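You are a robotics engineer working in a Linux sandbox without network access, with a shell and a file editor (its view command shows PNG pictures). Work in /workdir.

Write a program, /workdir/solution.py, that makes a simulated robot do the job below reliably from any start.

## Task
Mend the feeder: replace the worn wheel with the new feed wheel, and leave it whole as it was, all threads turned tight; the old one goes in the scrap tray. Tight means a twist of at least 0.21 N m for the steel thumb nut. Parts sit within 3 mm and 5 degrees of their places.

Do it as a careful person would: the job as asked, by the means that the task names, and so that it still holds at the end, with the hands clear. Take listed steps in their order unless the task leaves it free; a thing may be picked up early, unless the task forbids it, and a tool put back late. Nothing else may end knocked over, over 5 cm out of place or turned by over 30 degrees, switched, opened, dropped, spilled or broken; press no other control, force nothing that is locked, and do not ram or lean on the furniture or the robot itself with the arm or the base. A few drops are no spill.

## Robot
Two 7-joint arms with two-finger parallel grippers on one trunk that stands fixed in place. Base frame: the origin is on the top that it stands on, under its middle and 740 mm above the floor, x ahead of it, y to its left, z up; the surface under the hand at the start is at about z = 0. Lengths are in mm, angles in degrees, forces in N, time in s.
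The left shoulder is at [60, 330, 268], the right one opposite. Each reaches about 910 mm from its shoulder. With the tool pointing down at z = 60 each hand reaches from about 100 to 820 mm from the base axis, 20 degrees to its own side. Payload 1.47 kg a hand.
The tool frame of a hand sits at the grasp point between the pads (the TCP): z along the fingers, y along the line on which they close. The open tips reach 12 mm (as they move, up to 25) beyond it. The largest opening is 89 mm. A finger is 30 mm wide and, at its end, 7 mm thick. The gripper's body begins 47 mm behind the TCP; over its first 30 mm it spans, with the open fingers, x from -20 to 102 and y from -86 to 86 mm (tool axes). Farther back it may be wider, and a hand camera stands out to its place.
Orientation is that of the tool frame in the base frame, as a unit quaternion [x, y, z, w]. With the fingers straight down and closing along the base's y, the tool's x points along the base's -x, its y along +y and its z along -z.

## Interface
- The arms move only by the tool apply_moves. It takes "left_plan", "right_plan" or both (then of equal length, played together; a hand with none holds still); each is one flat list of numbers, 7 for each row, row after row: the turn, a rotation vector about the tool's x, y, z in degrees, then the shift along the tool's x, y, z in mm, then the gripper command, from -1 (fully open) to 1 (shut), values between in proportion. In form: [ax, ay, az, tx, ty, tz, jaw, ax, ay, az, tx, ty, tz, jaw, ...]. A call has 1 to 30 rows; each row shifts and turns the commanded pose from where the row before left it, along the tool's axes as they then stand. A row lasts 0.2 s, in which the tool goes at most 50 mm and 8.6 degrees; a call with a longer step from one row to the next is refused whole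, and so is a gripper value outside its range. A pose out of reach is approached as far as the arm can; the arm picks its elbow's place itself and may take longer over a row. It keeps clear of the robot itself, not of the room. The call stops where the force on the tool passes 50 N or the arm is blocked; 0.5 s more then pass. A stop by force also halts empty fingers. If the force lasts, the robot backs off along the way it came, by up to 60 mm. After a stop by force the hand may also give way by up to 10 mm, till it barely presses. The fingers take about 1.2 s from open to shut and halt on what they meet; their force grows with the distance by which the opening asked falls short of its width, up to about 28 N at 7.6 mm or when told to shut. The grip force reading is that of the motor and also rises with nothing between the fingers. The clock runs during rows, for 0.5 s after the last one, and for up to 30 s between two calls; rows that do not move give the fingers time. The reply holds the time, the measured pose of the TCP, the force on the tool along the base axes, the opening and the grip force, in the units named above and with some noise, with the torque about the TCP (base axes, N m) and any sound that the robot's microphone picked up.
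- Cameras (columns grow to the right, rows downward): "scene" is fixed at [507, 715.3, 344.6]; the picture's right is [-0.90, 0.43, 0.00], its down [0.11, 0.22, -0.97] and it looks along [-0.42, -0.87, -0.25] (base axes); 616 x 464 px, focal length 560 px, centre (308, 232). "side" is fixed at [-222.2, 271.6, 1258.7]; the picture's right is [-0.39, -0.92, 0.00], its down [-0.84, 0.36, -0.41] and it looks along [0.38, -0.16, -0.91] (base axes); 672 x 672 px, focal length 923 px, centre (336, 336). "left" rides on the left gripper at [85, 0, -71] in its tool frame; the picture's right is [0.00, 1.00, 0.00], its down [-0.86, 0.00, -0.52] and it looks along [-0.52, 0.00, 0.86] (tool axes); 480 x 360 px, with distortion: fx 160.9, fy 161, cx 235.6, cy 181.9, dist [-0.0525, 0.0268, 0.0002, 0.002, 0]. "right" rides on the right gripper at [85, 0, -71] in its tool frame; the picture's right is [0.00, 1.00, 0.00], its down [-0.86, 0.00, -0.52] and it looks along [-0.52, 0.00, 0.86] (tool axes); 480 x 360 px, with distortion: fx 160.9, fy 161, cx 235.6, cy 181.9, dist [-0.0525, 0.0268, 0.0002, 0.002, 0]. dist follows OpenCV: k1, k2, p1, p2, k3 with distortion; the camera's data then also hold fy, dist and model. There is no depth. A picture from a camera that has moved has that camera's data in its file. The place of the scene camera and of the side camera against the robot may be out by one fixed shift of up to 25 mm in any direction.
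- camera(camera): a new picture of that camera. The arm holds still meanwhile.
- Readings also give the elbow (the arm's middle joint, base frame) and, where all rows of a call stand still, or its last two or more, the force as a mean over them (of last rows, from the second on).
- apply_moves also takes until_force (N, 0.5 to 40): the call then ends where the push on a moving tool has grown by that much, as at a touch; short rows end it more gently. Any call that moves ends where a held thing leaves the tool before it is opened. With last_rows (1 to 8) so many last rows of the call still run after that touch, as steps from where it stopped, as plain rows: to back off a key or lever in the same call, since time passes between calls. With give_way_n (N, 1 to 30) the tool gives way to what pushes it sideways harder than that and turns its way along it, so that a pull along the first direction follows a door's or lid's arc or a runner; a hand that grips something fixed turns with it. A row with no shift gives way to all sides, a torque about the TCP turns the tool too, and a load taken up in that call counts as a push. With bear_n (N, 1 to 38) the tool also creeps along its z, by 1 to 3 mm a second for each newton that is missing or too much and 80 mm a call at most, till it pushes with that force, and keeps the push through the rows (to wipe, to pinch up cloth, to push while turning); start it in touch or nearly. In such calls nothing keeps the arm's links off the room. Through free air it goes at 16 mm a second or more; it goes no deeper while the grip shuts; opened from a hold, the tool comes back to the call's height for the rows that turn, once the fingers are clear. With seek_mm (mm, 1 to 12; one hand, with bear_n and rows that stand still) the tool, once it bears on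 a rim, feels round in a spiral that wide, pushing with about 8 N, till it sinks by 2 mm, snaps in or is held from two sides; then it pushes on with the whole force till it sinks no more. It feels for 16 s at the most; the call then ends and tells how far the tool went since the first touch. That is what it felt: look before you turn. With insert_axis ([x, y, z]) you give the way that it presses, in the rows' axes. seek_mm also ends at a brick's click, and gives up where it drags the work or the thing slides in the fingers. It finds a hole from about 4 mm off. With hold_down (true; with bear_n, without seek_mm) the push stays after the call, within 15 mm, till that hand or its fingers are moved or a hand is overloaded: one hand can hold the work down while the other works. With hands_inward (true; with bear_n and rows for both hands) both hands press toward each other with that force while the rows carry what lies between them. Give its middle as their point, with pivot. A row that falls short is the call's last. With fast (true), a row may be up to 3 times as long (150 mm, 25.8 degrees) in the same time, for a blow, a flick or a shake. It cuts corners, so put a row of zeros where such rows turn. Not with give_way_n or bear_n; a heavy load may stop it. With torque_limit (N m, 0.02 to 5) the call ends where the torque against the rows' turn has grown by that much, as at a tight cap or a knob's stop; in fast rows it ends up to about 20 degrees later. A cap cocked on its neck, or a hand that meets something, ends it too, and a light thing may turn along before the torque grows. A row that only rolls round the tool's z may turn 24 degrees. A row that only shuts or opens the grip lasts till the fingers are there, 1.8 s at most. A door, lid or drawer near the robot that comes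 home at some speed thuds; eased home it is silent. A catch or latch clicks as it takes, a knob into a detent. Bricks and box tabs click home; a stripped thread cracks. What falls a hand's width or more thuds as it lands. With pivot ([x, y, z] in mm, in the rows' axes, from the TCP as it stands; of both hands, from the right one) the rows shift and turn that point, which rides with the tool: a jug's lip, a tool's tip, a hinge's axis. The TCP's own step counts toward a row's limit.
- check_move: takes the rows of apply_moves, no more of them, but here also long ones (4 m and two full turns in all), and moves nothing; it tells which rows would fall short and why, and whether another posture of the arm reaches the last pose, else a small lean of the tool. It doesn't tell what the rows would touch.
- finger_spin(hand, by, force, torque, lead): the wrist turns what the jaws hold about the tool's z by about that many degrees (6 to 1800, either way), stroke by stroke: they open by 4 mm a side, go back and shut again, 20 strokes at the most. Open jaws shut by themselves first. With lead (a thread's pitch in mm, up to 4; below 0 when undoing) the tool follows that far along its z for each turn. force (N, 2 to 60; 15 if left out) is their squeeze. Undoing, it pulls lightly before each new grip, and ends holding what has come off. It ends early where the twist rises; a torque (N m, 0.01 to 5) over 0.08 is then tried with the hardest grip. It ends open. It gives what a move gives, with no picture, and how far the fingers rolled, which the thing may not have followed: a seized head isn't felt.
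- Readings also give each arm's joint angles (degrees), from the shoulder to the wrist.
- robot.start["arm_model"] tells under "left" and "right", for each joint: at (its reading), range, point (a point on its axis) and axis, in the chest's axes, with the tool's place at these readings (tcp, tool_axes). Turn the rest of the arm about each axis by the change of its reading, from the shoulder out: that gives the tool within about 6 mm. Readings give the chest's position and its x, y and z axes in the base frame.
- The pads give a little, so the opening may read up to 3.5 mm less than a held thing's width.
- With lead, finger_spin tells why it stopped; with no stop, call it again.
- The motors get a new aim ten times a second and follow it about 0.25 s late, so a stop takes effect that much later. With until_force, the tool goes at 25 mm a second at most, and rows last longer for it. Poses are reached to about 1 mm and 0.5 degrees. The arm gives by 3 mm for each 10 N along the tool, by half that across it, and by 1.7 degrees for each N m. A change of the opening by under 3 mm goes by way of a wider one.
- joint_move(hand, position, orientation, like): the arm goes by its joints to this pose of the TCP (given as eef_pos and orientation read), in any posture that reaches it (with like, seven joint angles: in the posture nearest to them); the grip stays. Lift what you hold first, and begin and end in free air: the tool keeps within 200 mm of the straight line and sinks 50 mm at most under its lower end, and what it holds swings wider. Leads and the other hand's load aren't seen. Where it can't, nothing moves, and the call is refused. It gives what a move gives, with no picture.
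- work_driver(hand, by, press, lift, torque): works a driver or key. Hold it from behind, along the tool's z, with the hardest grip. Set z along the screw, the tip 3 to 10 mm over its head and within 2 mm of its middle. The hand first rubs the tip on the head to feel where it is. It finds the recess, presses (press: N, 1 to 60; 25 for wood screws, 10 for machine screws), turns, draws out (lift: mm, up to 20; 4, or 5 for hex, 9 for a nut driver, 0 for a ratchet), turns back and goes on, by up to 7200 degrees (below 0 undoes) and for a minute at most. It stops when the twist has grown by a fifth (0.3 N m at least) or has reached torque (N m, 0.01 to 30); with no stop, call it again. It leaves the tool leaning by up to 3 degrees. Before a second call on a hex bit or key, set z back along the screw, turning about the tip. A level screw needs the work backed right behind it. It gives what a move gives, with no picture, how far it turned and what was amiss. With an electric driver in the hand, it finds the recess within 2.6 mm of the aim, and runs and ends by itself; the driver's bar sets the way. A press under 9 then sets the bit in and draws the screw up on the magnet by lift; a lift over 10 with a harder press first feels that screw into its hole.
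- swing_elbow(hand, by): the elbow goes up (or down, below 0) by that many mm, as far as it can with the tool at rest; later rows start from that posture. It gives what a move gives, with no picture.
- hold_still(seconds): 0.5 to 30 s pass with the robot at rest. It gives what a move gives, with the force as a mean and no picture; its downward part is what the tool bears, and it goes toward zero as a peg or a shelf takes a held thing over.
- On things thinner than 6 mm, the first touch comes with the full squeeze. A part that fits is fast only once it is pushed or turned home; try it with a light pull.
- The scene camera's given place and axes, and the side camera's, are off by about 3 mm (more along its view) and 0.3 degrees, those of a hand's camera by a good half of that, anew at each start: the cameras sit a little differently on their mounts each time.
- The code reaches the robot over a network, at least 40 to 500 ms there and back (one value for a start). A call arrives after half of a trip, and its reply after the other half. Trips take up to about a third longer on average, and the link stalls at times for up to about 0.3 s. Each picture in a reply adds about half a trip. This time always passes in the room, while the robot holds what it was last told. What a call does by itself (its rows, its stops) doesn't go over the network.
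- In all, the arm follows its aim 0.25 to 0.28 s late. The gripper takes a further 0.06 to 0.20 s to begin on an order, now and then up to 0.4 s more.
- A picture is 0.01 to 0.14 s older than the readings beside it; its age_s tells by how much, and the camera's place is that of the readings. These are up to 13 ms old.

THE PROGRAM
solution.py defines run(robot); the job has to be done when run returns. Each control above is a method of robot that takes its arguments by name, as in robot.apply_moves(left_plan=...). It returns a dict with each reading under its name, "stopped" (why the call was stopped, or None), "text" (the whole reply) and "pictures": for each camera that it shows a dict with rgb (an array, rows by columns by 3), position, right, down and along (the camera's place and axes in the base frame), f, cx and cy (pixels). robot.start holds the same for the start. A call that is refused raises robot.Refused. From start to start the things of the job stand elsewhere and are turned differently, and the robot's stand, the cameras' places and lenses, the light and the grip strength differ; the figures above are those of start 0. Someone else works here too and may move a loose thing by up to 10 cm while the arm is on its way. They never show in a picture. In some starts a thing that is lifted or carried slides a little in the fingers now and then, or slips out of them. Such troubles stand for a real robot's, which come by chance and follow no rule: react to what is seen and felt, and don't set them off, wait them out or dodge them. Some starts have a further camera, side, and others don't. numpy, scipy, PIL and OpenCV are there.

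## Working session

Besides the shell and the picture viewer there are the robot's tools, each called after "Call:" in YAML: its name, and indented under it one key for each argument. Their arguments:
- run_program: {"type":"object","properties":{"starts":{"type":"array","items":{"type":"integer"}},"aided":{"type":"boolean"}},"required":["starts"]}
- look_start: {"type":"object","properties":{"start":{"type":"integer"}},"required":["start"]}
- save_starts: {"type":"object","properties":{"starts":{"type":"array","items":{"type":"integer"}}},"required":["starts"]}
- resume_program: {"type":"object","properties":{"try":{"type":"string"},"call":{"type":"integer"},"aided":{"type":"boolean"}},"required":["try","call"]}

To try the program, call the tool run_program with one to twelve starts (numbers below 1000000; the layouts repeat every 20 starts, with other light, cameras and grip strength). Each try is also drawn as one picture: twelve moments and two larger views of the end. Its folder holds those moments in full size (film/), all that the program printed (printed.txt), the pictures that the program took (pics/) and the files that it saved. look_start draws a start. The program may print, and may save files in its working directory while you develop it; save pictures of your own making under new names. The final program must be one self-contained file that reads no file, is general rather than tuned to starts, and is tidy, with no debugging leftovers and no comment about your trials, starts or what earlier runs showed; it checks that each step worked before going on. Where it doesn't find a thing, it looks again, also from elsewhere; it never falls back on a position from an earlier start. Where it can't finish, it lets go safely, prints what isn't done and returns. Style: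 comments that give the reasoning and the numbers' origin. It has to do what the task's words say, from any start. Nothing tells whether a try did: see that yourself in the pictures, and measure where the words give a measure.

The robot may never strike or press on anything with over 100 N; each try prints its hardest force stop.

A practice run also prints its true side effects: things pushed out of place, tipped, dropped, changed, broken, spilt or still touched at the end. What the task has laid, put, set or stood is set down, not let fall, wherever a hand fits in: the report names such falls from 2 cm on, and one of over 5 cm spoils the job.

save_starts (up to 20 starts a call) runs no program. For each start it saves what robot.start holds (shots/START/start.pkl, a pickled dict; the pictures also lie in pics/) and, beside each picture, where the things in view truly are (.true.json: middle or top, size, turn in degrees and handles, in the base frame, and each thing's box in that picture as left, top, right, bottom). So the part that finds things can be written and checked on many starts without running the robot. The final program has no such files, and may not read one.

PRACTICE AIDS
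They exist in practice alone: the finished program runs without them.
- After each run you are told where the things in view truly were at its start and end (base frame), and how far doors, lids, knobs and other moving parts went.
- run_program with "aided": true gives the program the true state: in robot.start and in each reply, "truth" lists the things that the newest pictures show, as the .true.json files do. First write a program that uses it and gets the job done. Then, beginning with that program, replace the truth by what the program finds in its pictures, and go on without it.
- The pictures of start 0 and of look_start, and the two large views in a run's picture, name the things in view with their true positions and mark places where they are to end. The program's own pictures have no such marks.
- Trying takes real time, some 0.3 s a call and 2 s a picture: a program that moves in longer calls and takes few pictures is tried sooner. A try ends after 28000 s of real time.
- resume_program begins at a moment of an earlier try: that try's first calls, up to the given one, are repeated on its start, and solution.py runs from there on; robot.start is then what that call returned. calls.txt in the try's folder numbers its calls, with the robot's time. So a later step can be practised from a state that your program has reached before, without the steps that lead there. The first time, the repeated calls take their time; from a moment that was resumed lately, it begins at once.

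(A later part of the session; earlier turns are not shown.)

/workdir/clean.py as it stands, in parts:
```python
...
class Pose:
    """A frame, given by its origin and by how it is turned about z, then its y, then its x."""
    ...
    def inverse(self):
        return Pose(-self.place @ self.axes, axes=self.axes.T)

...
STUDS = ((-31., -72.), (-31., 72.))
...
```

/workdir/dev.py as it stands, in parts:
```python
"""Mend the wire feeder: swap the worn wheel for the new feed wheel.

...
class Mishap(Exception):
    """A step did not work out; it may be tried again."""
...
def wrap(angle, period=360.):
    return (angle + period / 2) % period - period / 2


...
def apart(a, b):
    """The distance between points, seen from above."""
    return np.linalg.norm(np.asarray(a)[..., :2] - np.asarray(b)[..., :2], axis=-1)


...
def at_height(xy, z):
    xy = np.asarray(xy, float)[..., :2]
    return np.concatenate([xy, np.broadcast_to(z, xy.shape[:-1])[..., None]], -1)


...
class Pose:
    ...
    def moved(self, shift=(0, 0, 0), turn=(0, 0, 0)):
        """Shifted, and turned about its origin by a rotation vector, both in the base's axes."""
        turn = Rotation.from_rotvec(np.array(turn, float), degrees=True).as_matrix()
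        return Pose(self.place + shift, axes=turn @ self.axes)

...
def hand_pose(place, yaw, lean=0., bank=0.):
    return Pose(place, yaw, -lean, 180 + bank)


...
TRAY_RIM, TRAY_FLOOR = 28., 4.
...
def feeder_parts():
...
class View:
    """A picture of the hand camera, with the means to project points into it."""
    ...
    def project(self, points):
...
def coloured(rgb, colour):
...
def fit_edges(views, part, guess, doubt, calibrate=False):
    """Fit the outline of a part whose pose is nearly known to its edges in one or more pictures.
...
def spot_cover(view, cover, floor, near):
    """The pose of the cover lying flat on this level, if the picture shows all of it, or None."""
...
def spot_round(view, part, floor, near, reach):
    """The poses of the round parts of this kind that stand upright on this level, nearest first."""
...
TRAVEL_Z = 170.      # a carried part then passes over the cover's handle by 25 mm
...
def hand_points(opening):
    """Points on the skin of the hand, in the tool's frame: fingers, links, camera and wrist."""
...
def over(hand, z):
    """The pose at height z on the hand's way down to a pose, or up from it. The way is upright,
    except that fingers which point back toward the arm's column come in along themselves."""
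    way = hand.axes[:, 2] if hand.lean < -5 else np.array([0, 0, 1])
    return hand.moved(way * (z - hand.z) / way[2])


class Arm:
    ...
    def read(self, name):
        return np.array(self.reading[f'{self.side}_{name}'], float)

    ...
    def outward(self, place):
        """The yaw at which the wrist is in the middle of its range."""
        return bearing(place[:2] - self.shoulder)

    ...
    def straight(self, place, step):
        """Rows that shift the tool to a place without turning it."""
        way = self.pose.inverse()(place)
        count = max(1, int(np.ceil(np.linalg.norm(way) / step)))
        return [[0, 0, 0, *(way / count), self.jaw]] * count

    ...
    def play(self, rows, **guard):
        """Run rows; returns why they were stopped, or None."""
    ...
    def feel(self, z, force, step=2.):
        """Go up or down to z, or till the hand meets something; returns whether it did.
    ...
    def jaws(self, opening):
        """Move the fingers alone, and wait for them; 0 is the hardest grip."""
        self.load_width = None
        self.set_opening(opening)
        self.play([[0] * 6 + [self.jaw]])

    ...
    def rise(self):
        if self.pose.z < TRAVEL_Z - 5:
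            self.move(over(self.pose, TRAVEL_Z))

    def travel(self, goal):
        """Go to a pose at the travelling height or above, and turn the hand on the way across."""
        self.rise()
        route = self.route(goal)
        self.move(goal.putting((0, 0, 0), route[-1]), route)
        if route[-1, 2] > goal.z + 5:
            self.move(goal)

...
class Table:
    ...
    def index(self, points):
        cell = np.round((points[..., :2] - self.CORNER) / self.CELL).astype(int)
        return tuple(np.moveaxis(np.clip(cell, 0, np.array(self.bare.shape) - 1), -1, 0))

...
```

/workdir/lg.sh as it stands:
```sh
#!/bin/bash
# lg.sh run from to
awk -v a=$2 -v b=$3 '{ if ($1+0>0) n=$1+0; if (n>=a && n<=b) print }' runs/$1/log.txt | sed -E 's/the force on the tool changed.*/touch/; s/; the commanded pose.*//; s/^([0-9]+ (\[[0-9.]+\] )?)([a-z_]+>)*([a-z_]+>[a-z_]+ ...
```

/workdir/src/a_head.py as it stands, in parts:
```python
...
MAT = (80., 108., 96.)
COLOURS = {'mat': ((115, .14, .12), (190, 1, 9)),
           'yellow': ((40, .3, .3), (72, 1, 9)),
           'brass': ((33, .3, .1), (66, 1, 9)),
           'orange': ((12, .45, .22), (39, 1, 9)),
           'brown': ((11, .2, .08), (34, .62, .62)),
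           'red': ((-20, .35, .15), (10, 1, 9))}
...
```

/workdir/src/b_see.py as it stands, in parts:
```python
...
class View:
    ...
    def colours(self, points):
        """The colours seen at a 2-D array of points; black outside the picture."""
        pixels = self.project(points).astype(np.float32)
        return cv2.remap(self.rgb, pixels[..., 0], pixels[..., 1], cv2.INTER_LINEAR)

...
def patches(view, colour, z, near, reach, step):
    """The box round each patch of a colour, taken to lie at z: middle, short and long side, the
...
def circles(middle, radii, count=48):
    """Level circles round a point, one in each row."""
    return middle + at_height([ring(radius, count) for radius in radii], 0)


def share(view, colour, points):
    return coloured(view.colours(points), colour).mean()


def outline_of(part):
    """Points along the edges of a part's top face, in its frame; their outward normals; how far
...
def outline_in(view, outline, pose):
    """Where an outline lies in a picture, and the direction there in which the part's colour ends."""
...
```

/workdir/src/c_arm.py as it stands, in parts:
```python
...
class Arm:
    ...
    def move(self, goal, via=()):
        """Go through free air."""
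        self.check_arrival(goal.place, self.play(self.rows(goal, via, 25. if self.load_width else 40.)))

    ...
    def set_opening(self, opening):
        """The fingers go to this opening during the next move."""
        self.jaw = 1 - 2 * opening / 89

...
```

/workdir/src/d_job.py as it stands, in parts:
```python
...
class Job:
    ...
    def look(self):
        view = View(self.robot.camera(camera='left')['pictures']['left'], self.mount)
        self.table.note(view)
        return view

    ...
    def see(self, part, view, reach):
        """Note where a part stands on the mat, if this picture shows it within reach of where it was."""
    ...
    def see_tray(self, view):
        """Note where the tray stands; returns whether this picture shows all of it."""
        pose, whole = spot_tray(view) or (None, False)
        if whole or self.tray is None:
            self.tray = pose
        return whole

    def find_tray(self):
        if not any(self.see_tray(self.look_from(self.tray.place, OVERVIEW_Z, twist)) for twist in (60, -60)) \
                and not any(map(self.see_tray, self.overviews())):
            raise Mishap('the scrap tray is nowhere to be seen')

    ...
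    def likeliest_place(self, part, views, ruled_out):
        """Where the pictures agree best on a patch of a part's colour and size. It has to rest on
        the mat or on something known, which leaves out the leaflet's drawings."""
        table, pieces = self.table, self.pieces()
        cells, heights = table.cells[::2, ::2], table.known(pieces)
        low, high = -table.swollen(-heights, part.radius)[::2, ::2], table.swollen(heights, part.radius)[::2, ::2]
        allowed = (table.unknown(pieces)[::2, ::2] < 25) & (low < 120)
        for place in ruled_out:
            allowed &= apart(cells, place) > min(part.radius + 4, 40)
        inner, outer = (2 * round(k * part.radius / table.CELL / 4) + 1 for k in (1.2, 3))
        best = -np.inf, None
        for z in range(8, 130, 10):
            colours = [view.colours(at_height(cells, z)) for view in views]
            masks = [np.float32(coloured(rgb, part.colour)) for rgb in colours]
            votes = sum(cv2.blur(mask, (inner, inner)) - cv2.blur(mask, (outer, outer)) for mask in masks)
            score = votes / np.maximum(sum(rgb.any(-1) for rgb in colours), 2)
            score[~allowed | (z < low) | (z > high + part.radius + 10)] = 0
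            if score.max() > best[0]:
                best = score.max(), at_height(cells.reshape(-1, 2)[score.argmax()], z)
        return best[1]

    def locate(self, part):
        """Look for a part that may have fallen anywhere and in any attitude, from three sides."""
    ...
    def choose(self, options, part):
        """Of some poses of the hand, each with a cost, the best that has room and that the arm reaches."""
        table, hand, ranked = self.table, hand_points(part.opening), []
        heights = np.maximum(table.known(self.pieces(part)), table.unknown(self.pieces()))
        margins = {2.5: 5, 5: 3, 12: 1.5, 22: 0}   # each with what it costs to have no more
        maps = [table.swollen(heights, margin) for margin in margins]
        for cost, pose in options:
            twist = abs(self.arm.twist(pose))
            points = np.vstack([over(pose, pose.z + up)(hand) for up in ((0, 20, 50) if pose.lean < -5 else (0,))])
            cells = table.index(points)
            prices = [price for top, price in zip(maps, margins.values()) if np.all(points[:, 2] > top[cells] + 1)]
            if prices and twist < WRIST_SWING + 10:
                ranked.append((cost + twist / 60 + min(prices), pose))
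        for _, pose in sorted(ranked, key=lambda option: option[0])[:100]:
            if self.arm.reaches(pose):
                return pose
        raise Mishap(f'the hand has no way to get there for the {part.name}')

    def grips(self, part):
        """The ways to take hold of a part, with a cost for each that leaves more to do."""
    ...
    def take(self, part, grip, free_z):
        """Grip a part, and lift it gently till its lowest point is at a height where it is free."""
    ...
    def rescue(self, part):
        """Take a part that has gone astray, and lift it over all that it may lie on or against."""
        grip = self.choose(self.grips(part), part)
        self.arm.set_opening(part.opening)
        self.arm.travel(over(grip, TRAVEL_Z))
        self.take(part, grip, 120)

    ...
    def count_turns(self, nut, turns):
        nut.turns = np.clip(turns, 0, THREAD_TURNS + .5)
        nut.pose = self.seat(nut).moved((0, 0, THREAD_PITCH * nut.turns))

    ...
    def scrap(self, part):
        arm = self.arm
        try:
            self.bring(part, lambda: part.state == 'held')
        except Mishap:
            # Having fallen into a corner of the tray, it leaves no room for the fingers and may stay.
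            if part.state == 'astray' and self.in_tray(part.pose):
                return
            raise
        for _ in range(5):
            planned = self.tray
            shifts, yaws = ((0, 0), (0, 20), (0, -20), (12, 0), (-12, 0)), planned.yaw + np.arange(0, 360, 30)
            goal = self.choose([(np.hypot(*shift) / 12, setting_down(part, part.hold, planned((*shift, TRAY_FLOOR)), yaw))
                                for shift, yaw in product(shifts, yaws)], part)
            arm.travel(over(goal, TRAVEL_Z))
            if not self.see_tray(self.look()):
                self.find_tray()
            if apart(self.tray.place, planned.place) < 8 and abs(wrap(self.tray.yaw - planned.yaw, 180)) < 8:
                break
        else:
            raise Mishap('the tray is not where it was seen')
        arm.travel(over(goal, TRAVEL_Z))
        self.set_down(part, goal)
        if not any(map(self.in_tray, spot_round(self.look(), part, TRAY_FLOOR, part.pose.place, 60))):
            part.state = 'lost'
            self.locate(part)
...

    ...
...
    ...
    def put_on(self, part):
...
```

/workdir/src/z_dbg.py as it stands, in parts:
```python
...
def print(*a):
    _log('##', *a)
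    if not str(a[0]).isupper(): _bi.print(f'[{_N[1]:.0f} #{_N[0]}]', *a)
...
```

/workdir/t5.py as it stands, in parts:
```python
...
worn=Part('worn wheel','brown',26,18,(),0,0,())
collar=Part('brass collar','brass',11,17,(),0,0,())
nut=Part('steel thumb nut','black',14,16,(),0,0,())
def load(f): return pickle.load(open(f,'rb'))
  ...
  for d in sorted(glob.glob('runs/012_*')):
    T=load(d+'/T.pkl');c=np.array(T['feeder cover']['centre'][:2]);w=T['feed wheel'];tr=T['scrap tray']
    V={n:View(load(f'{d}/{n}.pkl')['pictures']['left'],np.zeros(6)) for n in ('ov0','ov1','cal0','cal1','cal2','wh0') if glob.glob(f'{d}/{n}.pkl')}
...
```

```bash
            if not self.in_tray(part.pose):
                raise Mishap('the worn wheel does not lie in the tray')

    # ---- putting it together

    def fetch(self, part):
        """Get a part into the hand, held as it has to go on the feeder."""
        self.bring(part, lambda: part.state == 'held' and fits_feeder(part, part.hold))

    def measure_in_hand(self, part):
        """See how the wheel or the cover lies in the fingers, since it may have slid on the way."""
        view = self.look()
        pose, found, _ = fit_edges([view], part, self.arm.pose @ part.hold, (3, 3, 3, 4, 4, 3 * part.is_cover))
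        hold = self.arm.pose.inverse() @ (by_its_bore(view, part, pose) if part.is_wheel else pose)
        if found < .45 or not fits_feeder(part, hold):
            raise Mishap(f'the {part.name} has shifted in the fingers')
        part.hold = hold

    def lower_to_pin(self, part, yaw, pin_top):
        """From above, bring the held part over its seat, with its underside 3 mm over the pin."""
        goal = hand_pose((0, 0, 0), yaw).putting(part.hold.place, at_height(self.seat(part).place, pin_top + 3))
        self.arm.settle(over(goal, goal.z + 10))
        if not self.arm.feel(goal.z, 4):
            self.arm.settle(goal)

    def sits(self, part):
        """Whether the picture from here shows a part on its seat rather than above it."""
        view, seat = self.look(), self.seat(part)
        # A round part on its pin can be off only in height.
        doubt = (2, 2, 3, 2, 2, 2) if part.is_cover else (.3, .3, 5, 0, 0, 0)
        pose, found, _ = max((fit_edges([view], part, seat.moved((0, 0, up)), doubt) for up in (0, 9, 18)),
                             key=lambda fit: fit[1])
        print('CHECK', part.name, pose.place - seat.place, round(pose.tilt, 1), round(found, 2))
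        # A miss leaves the cover at least 3 mm high, the wheel 17 and the collar 21.
        return found > .15 and pose.z - seat.z < (1.8 if part.is_cover else 3 if part.is_nut else 10)

    def put_on(self, part):
        arm, seat = self.arm, self.seat(part)
        self.fetch(part)
        grip = self.working_grip(part, seat)
        arm.travel(over(grip, TRAVEL_Z))
        yaw = grip.yaw
        if part is not self.collar:
            self.measure_in_hand(part)
            yaw += wrap(seat.yaw - (grip @ part.hold).yaw, part.period)
        self.lower_to_pin(part, yaw, STUD_TOP if part.is_cover else SHAFT_TOP)
        home = seat.z + part.hold.z
        # A miss leaves the wheel on the hex, the collar on the shaft, and the cover on a stud or,
        # only 3 mm high, on a shaft. In the last case the studs already guide it.
        for _ in range(4):
            arm.feel(home - 6, 4)
            high = arm.pose.z - home
            if high < (1.8 if part.is_cover else 8):
                break
            arm.seek(4 if high > 6 else 1.5)
        if arm.pose.z - home > 8:
            raise Mishap(f'the {part.name} does not go on')
        arm.jaws(part.opening)
        part.state, part.pose = 'mounted', seat
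        arm.rise()
        if not self.sits(part):
            arm.travel(hand_pose(arm.pose.place, arm.outward(seat.place) - np.sign(arm.twist(grip)) * 60))
            if not self.sits(part):
                part.state = 'lost'
                raise Mishap(f'the {part.name} does not sit')

    def start_thread(self, nut):
        """Set a nut on its stud and turn it till the thread has caught."""
        arm, stud = self.arm, self.seat(nut).place
        self.fetch(nut)
        yaw = arm.outward(stud) + WRIST_SWING
        arm.travel(hand_pose(at_height(stud, TRAVEL_Z), yaw))
        for _ in range(3):
            self.lower_to_pin(nut, yaw, STUD_TOP)
            # The nut goes over the stud's tip by only a millimetre; lower down it is beside the stud.
            if not arm.feel(STUD_TOP - 5 + nut.hold.z, 3.5, 1):
                break
            arm.seek(4)
            arm.play(arm.roll(2 * WRIST_SWING), bear_n=3)
            if arm.feel(arm.pose.z + 5, 3.5, 1):
                nut.state, arm.load_width = 'mounted', None
                return self.count_turns(nut, THREAD_TURNS - 2 * WRIST_SWING / 360)
            arm.move(over(arm.pose, arm.pose.z + 10))
            arm.play(arm.roll(-2 * WRIST_SWING))
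        raise Mishap(f'the {nut.name} does not catch on its thread')

    def screw_on(self, nut):
        if nut.state != 'mounted':
            self.start_thread(nut)
        for _ in range(16):
            # It may drag for a moment on the way; it is down only when the turns are made as well.
            if self.stroke(nut, 1) and nut.turns < 1.5:
                print('TURNS', nut.turns)
                return self.count_turns(nut, 0)
        nut.state = 'lost'
        raise Mishap(f'the {nut.name} does not run down to the cover')

    def tighten(self, nut):
        """Roll the shut fingers on in small steps till the nut has borne enough.

        Friction alone gives about 0.1 N m; the twist peaks for some 20 degrees in every 45, where
        the pads climb a knurl. Readings are noisy, so four in a row are averaged.
        """
        arm, twists = self.arm, []
        if nut.state != 'mounted':
            self.screw_on(nut)
        self.grip_nut(nut, WRIST_SWING / 2)
        for step in range(45):
            arm.play(arm.roll(3.5))
            twists.append(arm.read('wrist_torque')[2])
            borne = np.convolve(twists, np.ones(4) / 4).max()
            if step >= 26 and borne > TIGHT + .04:
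                break
        print('TWISTS', np.round(twists, 2), borne)
        arm.jaws(nut.opening)
        arm.rise()
        if borne < TIGHT + .02:
            raise Mishap(f'the {nut.name} bore only {borne:.2f} N m')
        if not self.sits(nut):
            raise Mishap(f'the {nut.name} stands above the cover')

    # ---- the whole

    def unfold(self):
        # With the elbow up and the wrist unwound, the left arm reaches the whole table.
        self.arm.unfold(hand_pose((290, 100, 350), 0), (45, -30, 0, 130, 0, 80, 45))

    def make_ready(self):
        # The tray may stand right beside the right arm's column. With that arm's elbow swung out
        # and its shoulder turned to the back, the left hand can still come down there.
        Arm(self.robot, 'right').unfold(hand_pose((350, -480, 350), -70), (60, -63, -45, 120, -42, 108, 89))
        self.unfold()

    def in_hand(self):
        return next((part for part in self.parts if part.state in ('held', 'askew')), None)

    def recover(self):
        """After a mishap, learn whether the hand still holds its part, and get back into free air."""
        arm, part = self.arm, self.in_hand()
        if part:
            arm.jaws(0)
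            if arm.width > 5:
                part.state, arm.load_width = 'askew', arm.width
            else:
                part.state, part.pose = 'lost', arm.pose @ part.hold
        elif arm.jaw > .99:
            arm.jaws(min(arm.width + 12, 89))
        arm.play(arm.straight(over(arm.pose, max(arm.pose.z, TRAVEL_Z)).place, 5), until_force=20)
        # A move may have fallen short because of the posture that the arm had worked itself into.
        self.unfold()

    def let_go(self):
        """Set down what is held, on a free place or else right below the hand."""
        arm, part = self.arm, self.in_hand()
        if part and not self.attempt(partial(self.park, part), 2) and self.in_hand():
            arm.load_width = None
            arm.feel(20, 4, 5)
            arm.jaws(part.opening)
            part.state = 'lost'
        arm.rise()

    def steps(self):
        yield 'get the arms ready', self.make_ready
        yield 'find the feeder, the new wheel and the tray', self.survey
        for verb, step, parts in (('take off', self.take_off, (*self.nuts, self.cover, self.collar)),
                                  ('scrap', self.scrap, (self.worn,)),
                                  ('put on', self.put_on, (self.wheel, self.collar, self.cover)),
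                                  ('screw on', self.screw_on, self.nuts),
                                  ('tighten', self.tighten, self.nuts)):
            for part in parts:
                yield f'{verb} the {part.name}', partial(step, part)

    def attempt(self, step, tries):
        for again in range(tries):
            try:
                if again:
                    self.recover()
                step()
                return True
            except (Mishap, self.robot.Refused) as trouble:
                print(f'Trouble: {trouble}.')
        return False


def run(robot):
    job = Job(robot)
    steps = list(job.steps())
    for number, (_, step) in enumerate(steps):
        if not job.attempt(step, 6):
            job.attempt(job.recover, 1)
            job.attempt(job.let_go, 2)
            print('Not done: ' + '; '.join(name for name, _ in steps[number:]) + '.')
            return
    print('The feeder is mended.')
E
python3 - <<'E'
s=open('/workdir/src/z_dbg.py').read()
s=s.replace("r2['feeder'] = (_JOB[0].feeder, _JOB[0].feeder_yaw)","_p = lambda q: q and (q.place, q.axes); r2['feeder'] = _p(_JOB[0].feeder); r2['tray'] = _p(_JOB[0].tray); r2['parts'] = [(p.state, _p(p.pose)) for p in _JOB[0].parts]")
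s=s.replace("dict(bare=j.bare, feeder=j.feeder, yaw=j.feeder_yaw, mount=j.mount, tray=j.tray)","dict(bare=j.table.bare, mount=j.mount)")
s=s.replace("'<genexpr>', 'call')","'<genexpr>', 'call', '<listcomp>', 'bring')")
s=s.replace("if k not in","if k not in").replace("'truth', 'arm_model')}","'truth', 'arm_model', 'stops so far')}")
open('/workdir/src/z_dbg.py','w').write(s)
E
cat > mk.sh <<'E'
#!/bin/bash
cd /workdir
cat src/a_head.py src/b_see.py src/c_arm.py src/d_job.py > dev.py
grep -vE "^\s*print\('[A-Z]{4,}'" dev.py > clean.py
if [ "$1" = clean ]; then cp clean.py solution.py; else cat dev.py src/z_dbg.py $1 > solution.py; fi
python3 -m py_compile solution.py && python3 -m pyflakes clean.py 2>/dev/null; wc -l solution.py
E
./mk.sh
```

```text
1395 solution.py
```

```bash
cd /workdir; python3 - <<'E'
s=open('src/d_job.py').read()
def rep(a,b):
    global s
    assert s.count(a)==1,(s.count(a),a)
    s=s.replace(a,b)
rep("""        inner, outer = (2 * round(k * part.radius / table.CELL / 4) + 1 for k in (1.2, 3))
""","""        blur = partial(cv2.GaussianBlur, ksize=(0, 0))
        size = .7 * part.radius / (2 * table.CELL)   # the blur that draws a patch this big to one peak
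""")
rep("""votes = sum(cv2.blur(mask, (inner, inner)) - cv2.blur(mask, (outer, outer)) for mask in masks)""",
"""votes = sum(blur(mask, sigmaX=size) - blur(mask, sigmaX=1.6 * size) for mask in masks)""")
rep("""        table, hand, ranked = self.table, hand_points(part.opening), []
""","""        table, hand, ranked = self.table, hand_points(part.opening), []
        self.arm.rise()
""")
rep("""        if not any(map(self.in_tray, spot_round(self.look(), part, TRAY_FLOOR, part.pose.place, 60))):
""","""        view = self.look()
        if not self.see_tray(view):
            self.find_tray()
        if not any(map(self.in_tray, spot_round(view, part, TRAY_FLOOR, part.pose.place, 60))):
""")
a=s.index("    def sits(self, part):"); b=s.index("    def put_on(self, part):")
s=s[:a]+'''    def sits(self, part):
        """Whether a part is seen on its seat rather than above it, from one side or another."""
        arm, seat = self.arm, self.seat(part)
        # A round part on its pin can be off only in height.
        doubt = (2, 2, 3, 2, 2, 2) if part.is_cover else (.3, .3, 5, 0, 0, 0)
        for twist in arm.twist(arm.pose), -60, 60:
            arm.travel(hand_pose(at_height(arm.pose.place, TRAVEL_Z), arm.outward(seat.place) + twist))
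            view = self.look()
            pose, found, _ = max((fit_edges([view], part, seat.moved((0, 0, up)), doubt) for up in (0, 9, 18)),
                                 key=lambda fit: fit[1])
            print('CHECK', part.name, pose.place - seat.place, round(pose.tilt, 1), round(found, 2))
            # A miss leaves the cover at least 3 mm high, the wheel 17 and the collar 21.
            if found > .15 and pose.z - seat.z < (1.8 if part.is_cover else 3 if part.is_nut else 10):
                return True
        return False

'''+s[b:]
rep("""        arm.rise()
        if not self.sits(part):
            arm.travel(hand_pose(arm.pose.place, arm.outward(seat.place) - np.sign(arm.twist(grip)) * 60))
            if not self.sits(part):
                part.state = 'lost'
                raise Mishap(f'the {part.name} does not sit')
""","""        if not self.sits(part):
            part.state = 'lost'
            raise Mishap(f'the {part.name} does not sit')
""")
rep("""                print('TURNS', nut.turns)
                return self.count_turns(nut, 0)
        nut.state = 'lost'
        raise Mishap(f'the {nut.name} does not run down to the cover')
""","""                break
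        print('TURNS', nut.turns)
        self.count_turns(nut, 0)
        self.arm.jaws(nut.opening)
        if not self.sits(nut):
            nut.state = 'lost'
            raise Mishap(f'the {nut.name} does not run down to the cover')
""")
rep("""        if not self.sits(nut):
            raise Mishap(f'the {nut.name} stands above the cover')
""","")
rep("""        arm.play(arm.straight(over(arm.pose, max(arm.pose.z, TRAVEL_Z)).place, 5), until_force=20)
""","""        if arm.pose.z < TRAVEL_Z - 5 and arm.feel(TRAVEL_Z, 12, 5) and arm.load_width:
            arm.jaws(part.opening)   # the part is caught on its pin
            part.state, part.pose = 'lost', arm.pose @ part.hold
""")
open('src/d_job.py','w').write(s)
E
./mk.sh
cat > t7.py <<'E'
import pickle,glob,json,time,sys
exec(open('dev.py').read())
np.set_printoptions(precision=2,suppress=True,linewidth=200)
PARTS=feeder_parts(); nut,_,cover,collar,worn,wheel=PARTS
BY={'steel thumb nut':nut,'feeder cover':cover,'brass collar':collar,'worn wheel':worn,'feed wheel':wheel}
def load(f): return pickle.load(open(f,'rb'))
def sheet(ims,cols=5,out='v/a.png'):
    while len(ims)%cols: ims.append(0*ims[0])
    cv2.imwrite(out,np.vstack([np.hstack(ims[i:i+cols]) for i in range(0,len(ims),cols)]))
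def crop(v,c,half,name='',pts=(),size=240,mask=None):
    c=v.project(np.array(c,float)).astype(int); x0,y0=np.clip(c-half,0,(480-2*half,360-2*half)); k=size/(2*half)
    im=np.clip(v.rgb[y0:y0+2*half,x0:x0+2*half,::-1]**.7*255,0,255).astype(np.uint8)
    if mask: im=im.copy(); im[coloured(v.rgb,mask)[y0:y0+2*half,x0:x0+2*half],0]=200
    im=cv2.resize(im,(size,size),interpolation=cv2.INTER_CUBIC)
    for p in pts: cv2.circle(im,tuple(((p-[x0,y0]+.5)*k).astype(int).tolist()),1,(255,0,255),-1)
    cv2.putText(im,name,(2,12),0,.4,(255,255,255)); return im
E
cat > t8.py <<'E'
from t7 import *
from multiprocessing import Pool
def one(f):
    r=load(f); out=[]
    if 'mount' not in r: return out
    v=View(r['pictures']['left'],r['mount'])
    for t in r.get('truth',[]):
        p=BY.get(t['name'])
        if p is None or 'centre' not in t or t['centre'][2]>20 or t['tilt']>5: continue
        c=np.array(t['centre'],float); px=v.project(c); d=apart(c,r['pose'][0])
        if d>(330 if p is wheel and r['pose'][0][2]>300 else 70) or not(20<px[0]<460 and 15<px[1]<200): continue
        fl=4 if p is worn and c[2]>11 else 0
        if p is cover: ps=[q for q in [spot_cover(v,p,0,c)] if q]
        else: ps=spot_round(v,p,fl,c+(25,20,0),160)
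        tr=ps if p is cover else spot_round(v,p,fl,c+(1.5,-1,0),10)
        e=lambda ps: None if not ps else round(float(apart(ps[0].place,c)),1)
        out.append((f,p.name,int(r['pose'][0][2]),e(ps),e(tr),len(ps),ps and p is wheel and round(wrap(ps[0].yaw-t['yaw']-30,60))))
    return out
R=sum(Pool(8).map(one,sorted(glob.glob('runs/01[48]_*/p*.pkl'))),[])
print(len(R))
for r in R:
    if r[3] is None or r[4] is None or r[3]>2.5 or r[4]>2.5 or abs(r[6] or 0)>5: print(r)
E
nproc; python3 t8.py
```

```text
1405 solution.py
2
239
('runs/014_start20/p009.pkl', 'collar', 168, None, None, 0, [])
('runs/014_start20/p017.pkl', 'collar', 173, 137.9, None, 1, False)
('runs/014_start23/p001.pkl', 'feed wheel', 320, 3.0, 3.0, 1, -19)
('runs/014_start23/p009.pkl', 'collar', 172, None, None, 0, [])
('runs/014_start23/p010.pkl', 'collar', 168, None, None, 0, [])
('runs/014_start29/p001.pkl', 'feed wheel', 320, 1.9, 1.9, 1, 6)
('runs/018_start41/p001.pkl', 'feed wheel', 318, 3.9, 3.9, 1, 1)
('runs/018_start41/p002.pkl', 'feed wheel', 320, 4.7, 4.7, 1, -1)
('runs/018_start41/p014.pkl', 'feed wheel', 73, 5.3, 5.3, 1, -2)
('runs/018_start41/p019.pkl', 'feed wheel', 75, None, 0.9, 0, [])
('runs/018_start41/p021.pkl', 'feed wheel', 74, None, 0.8, 0, [])
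('runs/018_start42/p001.pkl', 'feed wheel', 319, 4.5, 4.5, 1, -21)
('runs/018_start43/p001.pkl', 'feed wheel', 319, 5.6, 5.5, 1, -4)
('runs/018_start44/p001.pkl', 'feed wheel', 324, 2.2, 2.2, 1, -6)
('runs/018_start44/p002.pkl', 'feed wheel', 319, 3.5, 3.5, 1, 2)
('runs/018_start46/p002.pkl', 'feed wheel', 320, 2.9, 2.9, 1, -2)
('runs/018_start46/p013.pkl', 'feed wheel', 78, 3.4, 3.4, 1, 0)
('runs/018_start46/p015.pkl', 'feed wheel', 80, 3.1, 3.1, 1, 2)
('runs/018_start46/p017.pkl', 'feed wheel', 78, 2.6, 2.6, 1, 2)
('runs/018_start46/p019.pkl', 'feed wheel', 80, 2.8, 2.8, 1, 2)
('runs/018_start46/p021.pkl', 'feed wheel', 79, 3.0, 3.0, 1, 4)
('runs/018_start46/p025.pkl', 'feed wheel', 79, 2.9, 3.0, 1, 0)
('runs/018_start46/p027.pkl', 'feed wheel', 79, 3.2, 3.2, 1, -4)
('runs/018_start46/p029.pkl', 'feed wheel', 80, 2.7, 2.7, 1, 0)
('runs/018_start46/p031.pkl', 'feed wheel', 78, 2.8, 2.8, 1, -1)
('runs/018_start46/p033.pkl', 'feed wheel', 80, 3.3, 3.3, 1, 1)
('runs/018_start46/p035.pkl', 'feed wheel', 78, 2.8, 2.8, 1, -1)
('runs/018_start46/p037.pkl', 'feed wheel', 79, 3.2, 3.2, 1, 2)
('runs/018_start46/p039.pkl', 'feed wheel', 80, 2.9, 2.9, 1, 1)
('runs/018_start46/p041.pkl', 'feed wheel', 81, 2.9, 2.9, 1, -1)
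('runs/018_start46/p045.pkl', 'feed wheel', 79, 2.8, 2.8, 1, 4)
('runs/018_start46/p047.pkl', 'feed wheel', 80, 3.0, 3.0, 1, 5)
('runs/018_start46/p049.pkl', 'feed wheel', 81, 2.7, 2.7, 1, 1)
('runs/018_start46/p051.pkl', 'feed wheel', 77, 3.0, 3.1, 1, 0)
('runs/018_start46/p053.pkl', 'feed wheel', 79, 3.0, 3.0, 1, -2)
('runs/018_start46/p055.pkl', 'feed wheel', 79, 3.1, 3.2, 1, 1)
('runs/018_start46/p057.pkl', 'feed wheel', 77, 2.9, 2.9, 1, 0)
('runs/018_start46/p059.pkl', 'feed wheel', 81, 3.3, 3.3, 1, 4)
('runs/018_start46/p062.pkl', 'feed wheel', 80, 3.0, 3.0, 1, 1)
('runs/018_start46/p064.pkl', 'feed wheel', 77, 3.1, 3.1, 1, 0)
('runs/018_start46/p066.pkl', 'feed wheel', 80, 3.0, 3.0, 1, 0)
('runs/018_start48/p001.pkl', 'feed wheel', 319, 2.8, 2.8, 1, 12)
('runs/018_start53/p002.pkl', 'feed wheel', 319, 2.7, 2.7, 1, -2)
('runs/018_start54/p014.pkl', 'feed wheel', 319, 2.3, 2.2, 1, -29)
('runs/018_start54/p017.pkl', 'feed wheel', 316, 1.1, 1.1, 1, 23)
('runs/018_start54/p018.pkl', 'cover', 323, None, None, 0, [])
('runs/018_start54/p023.pkl', 'feed wheel', 319, 2.2, 2.2, 1, -11)
('runs/018_start54/p027.pkl', 'cover', 321, None, None, 0, [])
('runs/018_start54/p036.pkl', 'cover', 318, None, None, 0, [])
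('runs/018_start54/p041.pkl', 'feed wheel', 321, 2.0, 2.0, 1, 6)
('runs/018_start54/p045.pkl', 'cover', 320, None, None, 0, [])
```

```bash
cd /workdir; cat > u5.py <<'E'
from t7 import *
ims=[]
for f,n,h in (('014_start20/p009','brass collar',20),('014_start20/p017','brass collar',20),('014_start23/p009','brass collar',20),('014_start23/p010','brass collar',20),('018_start41/p014','feed wheel',50),('018_start41/p019','feed wheel',50),('018_start46/p013','feed wheel',50),('018_start46/p012','feed wheel',40),('018_start54/p018','feeder cover',80),('018_start54/p027','feeder cover',80)):
    r=load(f'runs/{f}.pkl'); v=View(r['pictures']['left'],r['mount']); p=BY[n]
    t=[t for t in r['truth'] if t['name']==n][0]; c=np.array(t['centre'],float)
    ps=[] if p is cover else spot_round(v,p,0,c+(25,20,0),160)
    pose=ps[0] if ps else Pose(at_height(c,0),t['yaw']+90)
    ims.append(crop(v,c,h,f,outline_in(v,outline_of(p),pose)[0],300))
    if p is not cover:
        q,fo,_=fit_edges([v],p,Pose(at_height(c,0)),(5,5,0,0,0,0)); face=q(circles((0,0,p.top),p.radius*np.array([.72,.8])))
        print(f,r['where'],c,q.place-c,round(fo,2),share(v,p.colour,face),np.percentile(cv2.cvtColor(v.colours(face),cv2.COLOR_RGB2HSV).reshape(-1,3),(20,50,80),axis=0).T.tolist())
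sheet(ims)
E
python3 u5.py | sed -E 's/([0-9]\.[0-9]{2})[0-9]+/\1/g'
```

```text
014_start20/p009 take_off>look [ 70. 611.   9.] [ 0.36 -1.19 -9.  ] 0.83 0.36 [[56.97, 58.48, 60.75], [0.13, 0.24, 0.33], [0.96, 1.07, 1.08]]
014_start20/p017 put_on>fetch>pick_up>look [ 70. 611.   9.] [ 0.59 -0.83 -9.  ] 0.67 0.23 [[57.74, 58.79, 64.15], [0.13, 0.16, 0.32], [0.97, 1.07, 1.08]]
014_start23/p009 take_off>look [251. 655.   9.] [-0.77 -0.39 -9.  ] 0.71 0.14 [[55.84, 58.34, 62.57], [0.09, 0.18, 0.28], [0.96, 1.06, 1.08]]
014_start23/p010 take_off>find>search>look_at>look [251. 655.   9.] [-0.82 -0.11 -9.  ] 0.77 0.19 [[58.41, 60.86, 65.94], [0.10, 0.19, 0.29], [0.96, 1.06, 1.07]]
018_start41/p014 put_on>fetch>pick_up>look [131.  20.   9.] [ 5.17  1.19 -9.  ] 0.82 1.0 [[23.16, 23.91, 25.03], [0.70, 0.74, 0.81], [0.54, 0.61, 0.63]]
018_start41/p019 put_on>fetch>pick_up>look [103.   9.   9.] [ 0.14 -0.89 -9.  ] 0.51 0.53 [[23.73, 24.47, 216.95], [0.25, 0.64, 0.74], [0.17, 0.51, 0.57]]
018_start46/p013 put_on>fetch>pick_up>look [ 77. 218.   9.] [ 1.24 -3.12 -9.  ] 0.85 1.0 [[23.14, 23.97, 24.50], [0.69, 0.76, 0.81], [0.98, 1.02, 1.09]]
018_start46/p012 put_on>fetch>pick_up>look [ 77. 218.   9.] [ 0.57 -2.23 -9.  ] 1.0 1.0 [[24.19, 24.72, 25.29], [0.65, 0.70, 0.77], [0.85, 0.89, 0.92]]
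```

View /workdir/v/a.png

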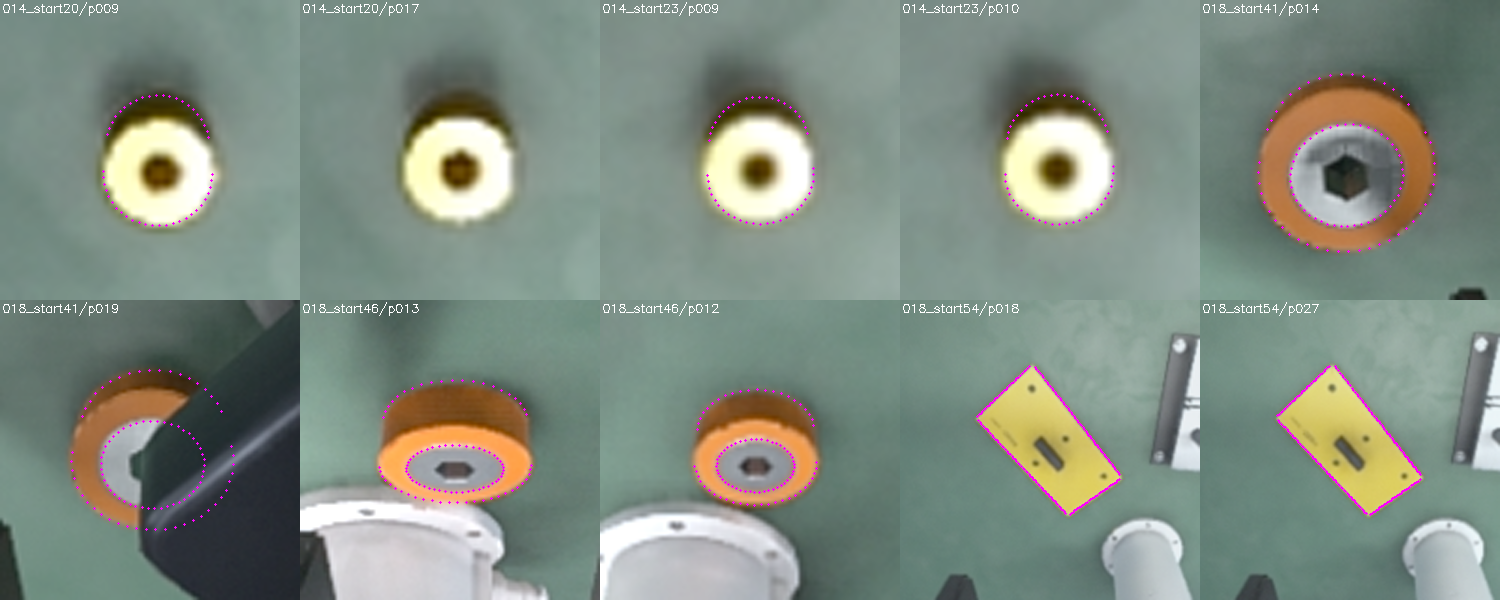

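```bash
cd /workdir; grep PIC runs/018_start41/log.txt | sed -n '12,23p' | sed -E "s/\(' cover[^)]*\), //; s/\('mb nut[^)]*\),? ?//g; s/\('p tray[^)]*\)//" | cut -c1-200; a=$(grep "PIC 13 " runs/018_start41/log.txt | cut -d' ' -f1); ./lg.sh 018_start41 $((a-2)) $((a+32)) 130 | grep -v PIC; cat > u6.py <<'E'
from t7 import *
r=load('runs/018_start54/p018.pkl'); v=View(r['pictures']['left'],r['mount']); t=[t for t in r['truth'] if t['name']=='feeder cover'][0]
for m,s,l,y,f in patches(v,'yellow',4,t['centre'],450,2.):
    print(m,s,l,f)
    if s>80:
        pose,found,_=fit_edges([v],cover,Pose([*m,0],y),(5,5,0,0,0,3)); holes=np.vstack([circles((*stud, cover.top), (1, 2, 3)) for stud in STUDS])
        print(found,[share(v,'yellow',w(holes)) for w in (pose,pose@Pose((0,0,0),180))],[v.colours(w(holes)).mean() for w in (pose,pose@Pose((0,0,0),180))])
E
python3 u6.py
```

```text
214 scrap>in_tray>look PIC 12 [(' wheel', 161, 31, 9, -168, 0), ('collar', 267, -33, 9, -150, 0), ('collar', 323, 180, 75, -90, 0), (' wheel', 402, -95, 13, -104, 0), ]
217 put_on>fetch>pick_up>look PIC 13 [(' wheel', 161, 31, 9, -168, 0), ('collar', 267, -33, 9, -150, 0), ('collar', 323, 180, 75, -90, 0), (' wheel', 402, -95, 13, -104, 0), ]
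219 put_on>fetch>pick_up>look PIC 14 [(' wheel', 131, 20, 9, -164, 1), ('collar', 267, -33, 9, -150, 0), (' wheel', 402, -95, 13, -104, 0), ]
223 put_on>fetch>pick_up>look PIC 15 [(' wheel', 103, 9, 9, -163, 0), ('collar', 267, -33, 9, -150, 0), ('collar', 323, 180, 75, -90, 0), (' wheel', 402, -95, 13, -104, 0), ]
227 put_on>fetch>pick_up>look PIC 16 [(' wheel', 103, 9, 9, -163, 0), ('collar', 267, -33, 9, -150, 0), ('collar', 323, 180, 75, -90, 0), (' wheel', 402, -95, 13, -104, 0), ]
229 put_on>fetch>pick_up>look PIC 17 [(' wheel', 103, 9, 9, -163, 0), ('collar', 267, -33, 9, -150, 0), (' wheel', 402, -95, 13, -104, 0), ]
233 put_on>fetch>pick_up>look PIC 18 [(' wheel', 103, 9, 9, -163, 0), ('collar', 267, -33, 9, -150, 0), ('collar', 323, 180, 75, -90, 0), (' wheel', 402, -95, 13, -104, 0), ]
235 put_on>fetch>pick_up>look PIC 19 [(' wheel', 103, 9, 9, -163, 0), ('collar', 267, -33, 9, -150, 0), (' wheel', 402, -95, 13, -104, 0), ]
240 put_on>fetch>pick_up>look PIC 20 [(' wheel', 103, 9, 9, -163, 0), ('collar', 267, -33, 9, -150, 0), ('collar', 323, 180, 75, -90, 0), (' wheel', 402, -95, 13, -104, 0), ]
242 put_on>fetch>pick_up>look PIC 21 [(' wheel', 103, 9, 9, -163, 0), ('collar', 267, -33, 9, -150, 0), (' wheel', 402, -95, 13, -104, 0), ]
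246 put_on>fetch>pick_up>look PIC 22 [(' wheel', 103, 9, 9, -163, 0), ('collar', 267, -33, 9, -150, 0), ('collar', 323, 180, 75, -90, 0), (' wheel', 402, -95, 13, -104, 0), ]
248 put_on>fetch>pick_up>look PIC 23 [(' wheel', 103, 9, 9, -163, 0), ('collar', 267, -33, 9, -150, 0), (' wheel', 402, -95, 13, -104, 0), ]
216 [364.2] pick_up>travel>move [166.5, 35.5, 171.5] h221.5 tl [ 0.  -0.4] F [0.1, 0.7, -0.5] Tz 0.01 w 66.4 g 0.1  
218 [365.7] fetch>pick_up>move [162.9, 30.7, 73.6] h221.1 tl [-0.5  0.4] F [0.2, 0.8, 0.1] Tz 0.04 w 66.4 g 0.0  
221 [367.6] travel>rise>move [166.8, 33.1, 170.8] h221.2 tl [ 0.3 -0.5] F [0.4, -0.2, 0.1] Tz 0.02 w 66.4 g 0.1  
222 [368.5] pick_up>travel>move [136.0, 21.3, 171.7] h224.2 tl [0.2 0.2] F [0.0, 0.6, 0.2] Tz 0.0 w 66.4 g 0.0  
225 [370.0] pick_up>travel>move [101.1, 8.1, 169.9] h228.7 tl [-0.2  0.3] F [0.8, -0.8, 0.2] Tz -0.02 w 66.4 g 0.1  
226 [370.9] pick_up>travel>move [103.7, 9.3, 170.3] h228.6 tl [-0.3 -0.4] F [-0.3, -0.3, -0.5] Tz -0.05 w 66.4 g 0.0  
228 [372.5] fetch>pick_up>move [101.5, 9.0, 74.7] h228.7 tl [-0.4 -0.2] F [-1.2, 0.5, -0.6] Tz -0.01 w 66.4 g 0.0  
231 [374.7] travel>rise>move [103.1, 9.3, 168.6] h228.6 tl [-0.1 -0.6] F [-0.3, 0.6, -0.1] Tz 0.0 w 66.4 g 0.1  
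232 [375.5] pick_up>travel>move [102.8, 7.8, 171.7] h224.8 tl [0.2 0.2] F [-0.6, -0.5, -1.0] Tz -0.01 w 66.4 g 0.0  
234 [377.1] fetch>pick_up>move [107.5, 12.1, 75.2] h224.8 tl [-0.   0.4] F [-0.2, -0.6, 0.0] Tz -0.01 w 66.4 g 0.1  
237 [378.9] travel>rise>move [100.8, 12.1, 172.9] h224.4 tl [ 0.5 -0.4] F [0.5, 0.0, 0.6] Tz 0.0 w 66.4 g 0.1  
238 [379.8] pick_up>travel>move [103.9, 7.0, 173.0] h228.3 tl [-0.1  0.2] F [0.9, -0.5, -1.6] Tz 0.0 w 66.4 g 0.2  
239 [380.6] pick_up>travel>move [102.8, 8.6, 169.2] h228.3 tl [-0.1  0.2] F [0.2, -0.2, 0.1] Tz -0.01 w 66.4 g 0.1  
241 [382.2] fetch>pick_up>move [102.2, 10.3, 74.2] h228.2 tl [-0.   0.4] F [-0.2, 0.3, 0.5] Tz -0.02 w 66.4 g 0.0  
244 [384.1] travel>rise>move [103.4, 11.8, 169.2] h228.2 tl [ 0.3 -0.5] F [-0.3, -0.2, 0.4] Tz -0.02 w 66.4 g 0.1  
245 [384.9] pick_up>travel>move [102.7, 6.5, 170.2] h226.9 tl [-0.2  0.3] F [0.0, 0.2, -0.4] Tz 0.05 w 66.4 g 0.1  
247 [386.5] fetch>pick_up>move [103.7, 5.4, 75.8] h226.8 tl [0.2 0.2] F [-0.5, 0.2, -0.3] Tz 0.03 w 66.4 g 0.1  
249 [387.6] fetch>pick_up>move [103.0, 9.2, 44.4] h221.8 tl [ 0.  -0.1] F [-0.1, 0.4, 0.4] Tz 0.03 w 66.4 g 0.0  
[472.  89.] 18.0 64.0 0.905241935483871
[315. 186.] 24.0 34.0 0.8210227272727273
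[277.  61.] 24.0 24.0 0.8305785123966942
[217.03 473.52] 104.87190246582031 185.44497680664062 0.9863637745405691
1.0 [np.float64(1.0), np.float64(1.0)] [np.float32(0.33257657), np.float32(0.5570473)]
```

```bash
cd /workdir; cat > ed.py <<'E'
class Ed:
    def __init__(s,f): s.f='/workdir/src/'+f; s.s=open(s.f).read()
    def __enter__(s): return s
    def __call__(s,a,b):
        assert s.s.count(a)==1,(s.s.count(a),a)
        s.s=s.s.replace(a,b)
    def between(s,a,b,new):
        i=s.s.index(a); j=s.s.index(b,i); s.s=s.s[:i]+new+s.s[j:]
    def __exit__(s,t,*a):
        if t is None: open(s.f,'w').write(s.s)
E
python3 - <<'E'
from ed import Ed
with Ed('a_head.py') as e:
    e.between("COLOURS = {","\n\n@dataclass","""COLOURS = {'mat': ((115, .14, .12), (190, 1, 9)),
           'yellow': ((40, .3, .3), (72, 1, 9)),
           'brass': ((33, .3, .06), (66, 1, 9)),
           'glaring brass': ((40, .07, .8), (70, 1, 9)),
           'orange': ((12, .45, .22), (39, 1, 9)),
           'brown': ((11, .2, .08), (34, .62, .62)),
           'red': ((-20, .35, .15), (10, 1, 9))}
""")
with Ed('b_see.py') as e:
    e("""            rgb *= np.float32(MAT) / np.median(rgb[mat], axis=0)
""","""            gains = np.float32(MAT) / np.median(rgb[mat], axis=0)
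            rgb = np.minimum(rgb * gains, 255 * gains.min())   # what is burnt out stays white
""")
    e("""    low, high = COLOURS[colour]
    return np.all((hsv >= low) & (hsv <= high), -1)
""","""    return np.any([np.all((hsv >= low) & (hsv <= high), -1)
                   for name, (low, high) in COLOURS.items() if name.endswith(colour)], 0)
""")
    e("""            plain = [share(view, 'yellow', way(holes)) for way in poses]
            if found > .3 and abs(plain[0] - plain[1]) > .2:
                return poses[np.argmin(plain)]
""","""            light = [view.colours(way(holes)).mean() for way in poses]
            if found > .3 and 0 < min(light) < .85 * max(light):
                return poses[np.argmin(light)]
""")
    e("""        if found > .3 and share(view, part.colour, face) > .5 \\
                and share(view, 'red' if floor else 'mat', circles(pose.place, (beyond + 6, beyond + 12))) > .25:
""","""        if found > .3 and share(view, part.colour, face) > .4 \\
                and share(view, 'red' if floor else 'mat', circles(pose.place, (beyond + 6, beyond + 12))) > .25:
""")
E
./mk.sh; python3 t8.py | grep -v "start46/p0[1-6]\|'feed wheel', 3[12]"
```

```text
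1407 solution.py
239
('runs/018_start41/p014.pkl', 'feed wheel', 73, 5.3, 5.3, 1, -2)
('runs/018_start41/p019.pkl', 'feed wheel', 75, None, 0.9, 0, [])
('runs/018_start41/p021.pkl', 'feed wheel', 74, None, 0.8, 0, [])
```

```bash
cd /workdir; python3 - <<'E'
from ed import Ed
with Ed('d_job.py') as e:
    e.between("    def pick_up(self, part):","    def rescue(self, part):",'''    def still_there(self, part, planned):
        """Look whether a loose part stands where it did; if not, its state tells what to do next."""
        if self.see(part, self.look(), 160):
            return apart(part.pose.place, planned.place) < 9
        part.state = 'lost'
        self.locate(part)
        if part.state == 'loose' and apart(part.pose.place, planned.place) < 5:
            part.state = 'astray'   # it can't be made out from over its grip, so it is taken unseen
        return False

    def pick_up(self, part):
        """Take a part that stands on the mat. Someone may move it, so it is looked at twice on the
        way, and the hand stays empty if the grip has to be chosen anew."""
        arm, planned = self.arm, part.pose
        grip = self.choose(self.grips(part), part)
        arm.set_opening(part.opening)
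        arm.travel(over(grip, TRAVEL_Z))
        if self.still_there(part, planned) and abs(wrap(part.pose.yaw - planned.yaw)) < 6:
            yaw = part.pose.yaw   # from lower down a wheel's bore may be hidden
            arm.move(over(grip, grip.z + 50))
            if self.still_there(part, planned):
                part.pose = Pose(part.pose.place, yaw)
                self.take(part, part.pose @ planned.inverse() @ grip, 0)

''')
E
./mk.sh
```

```text
1413 solution.py
```

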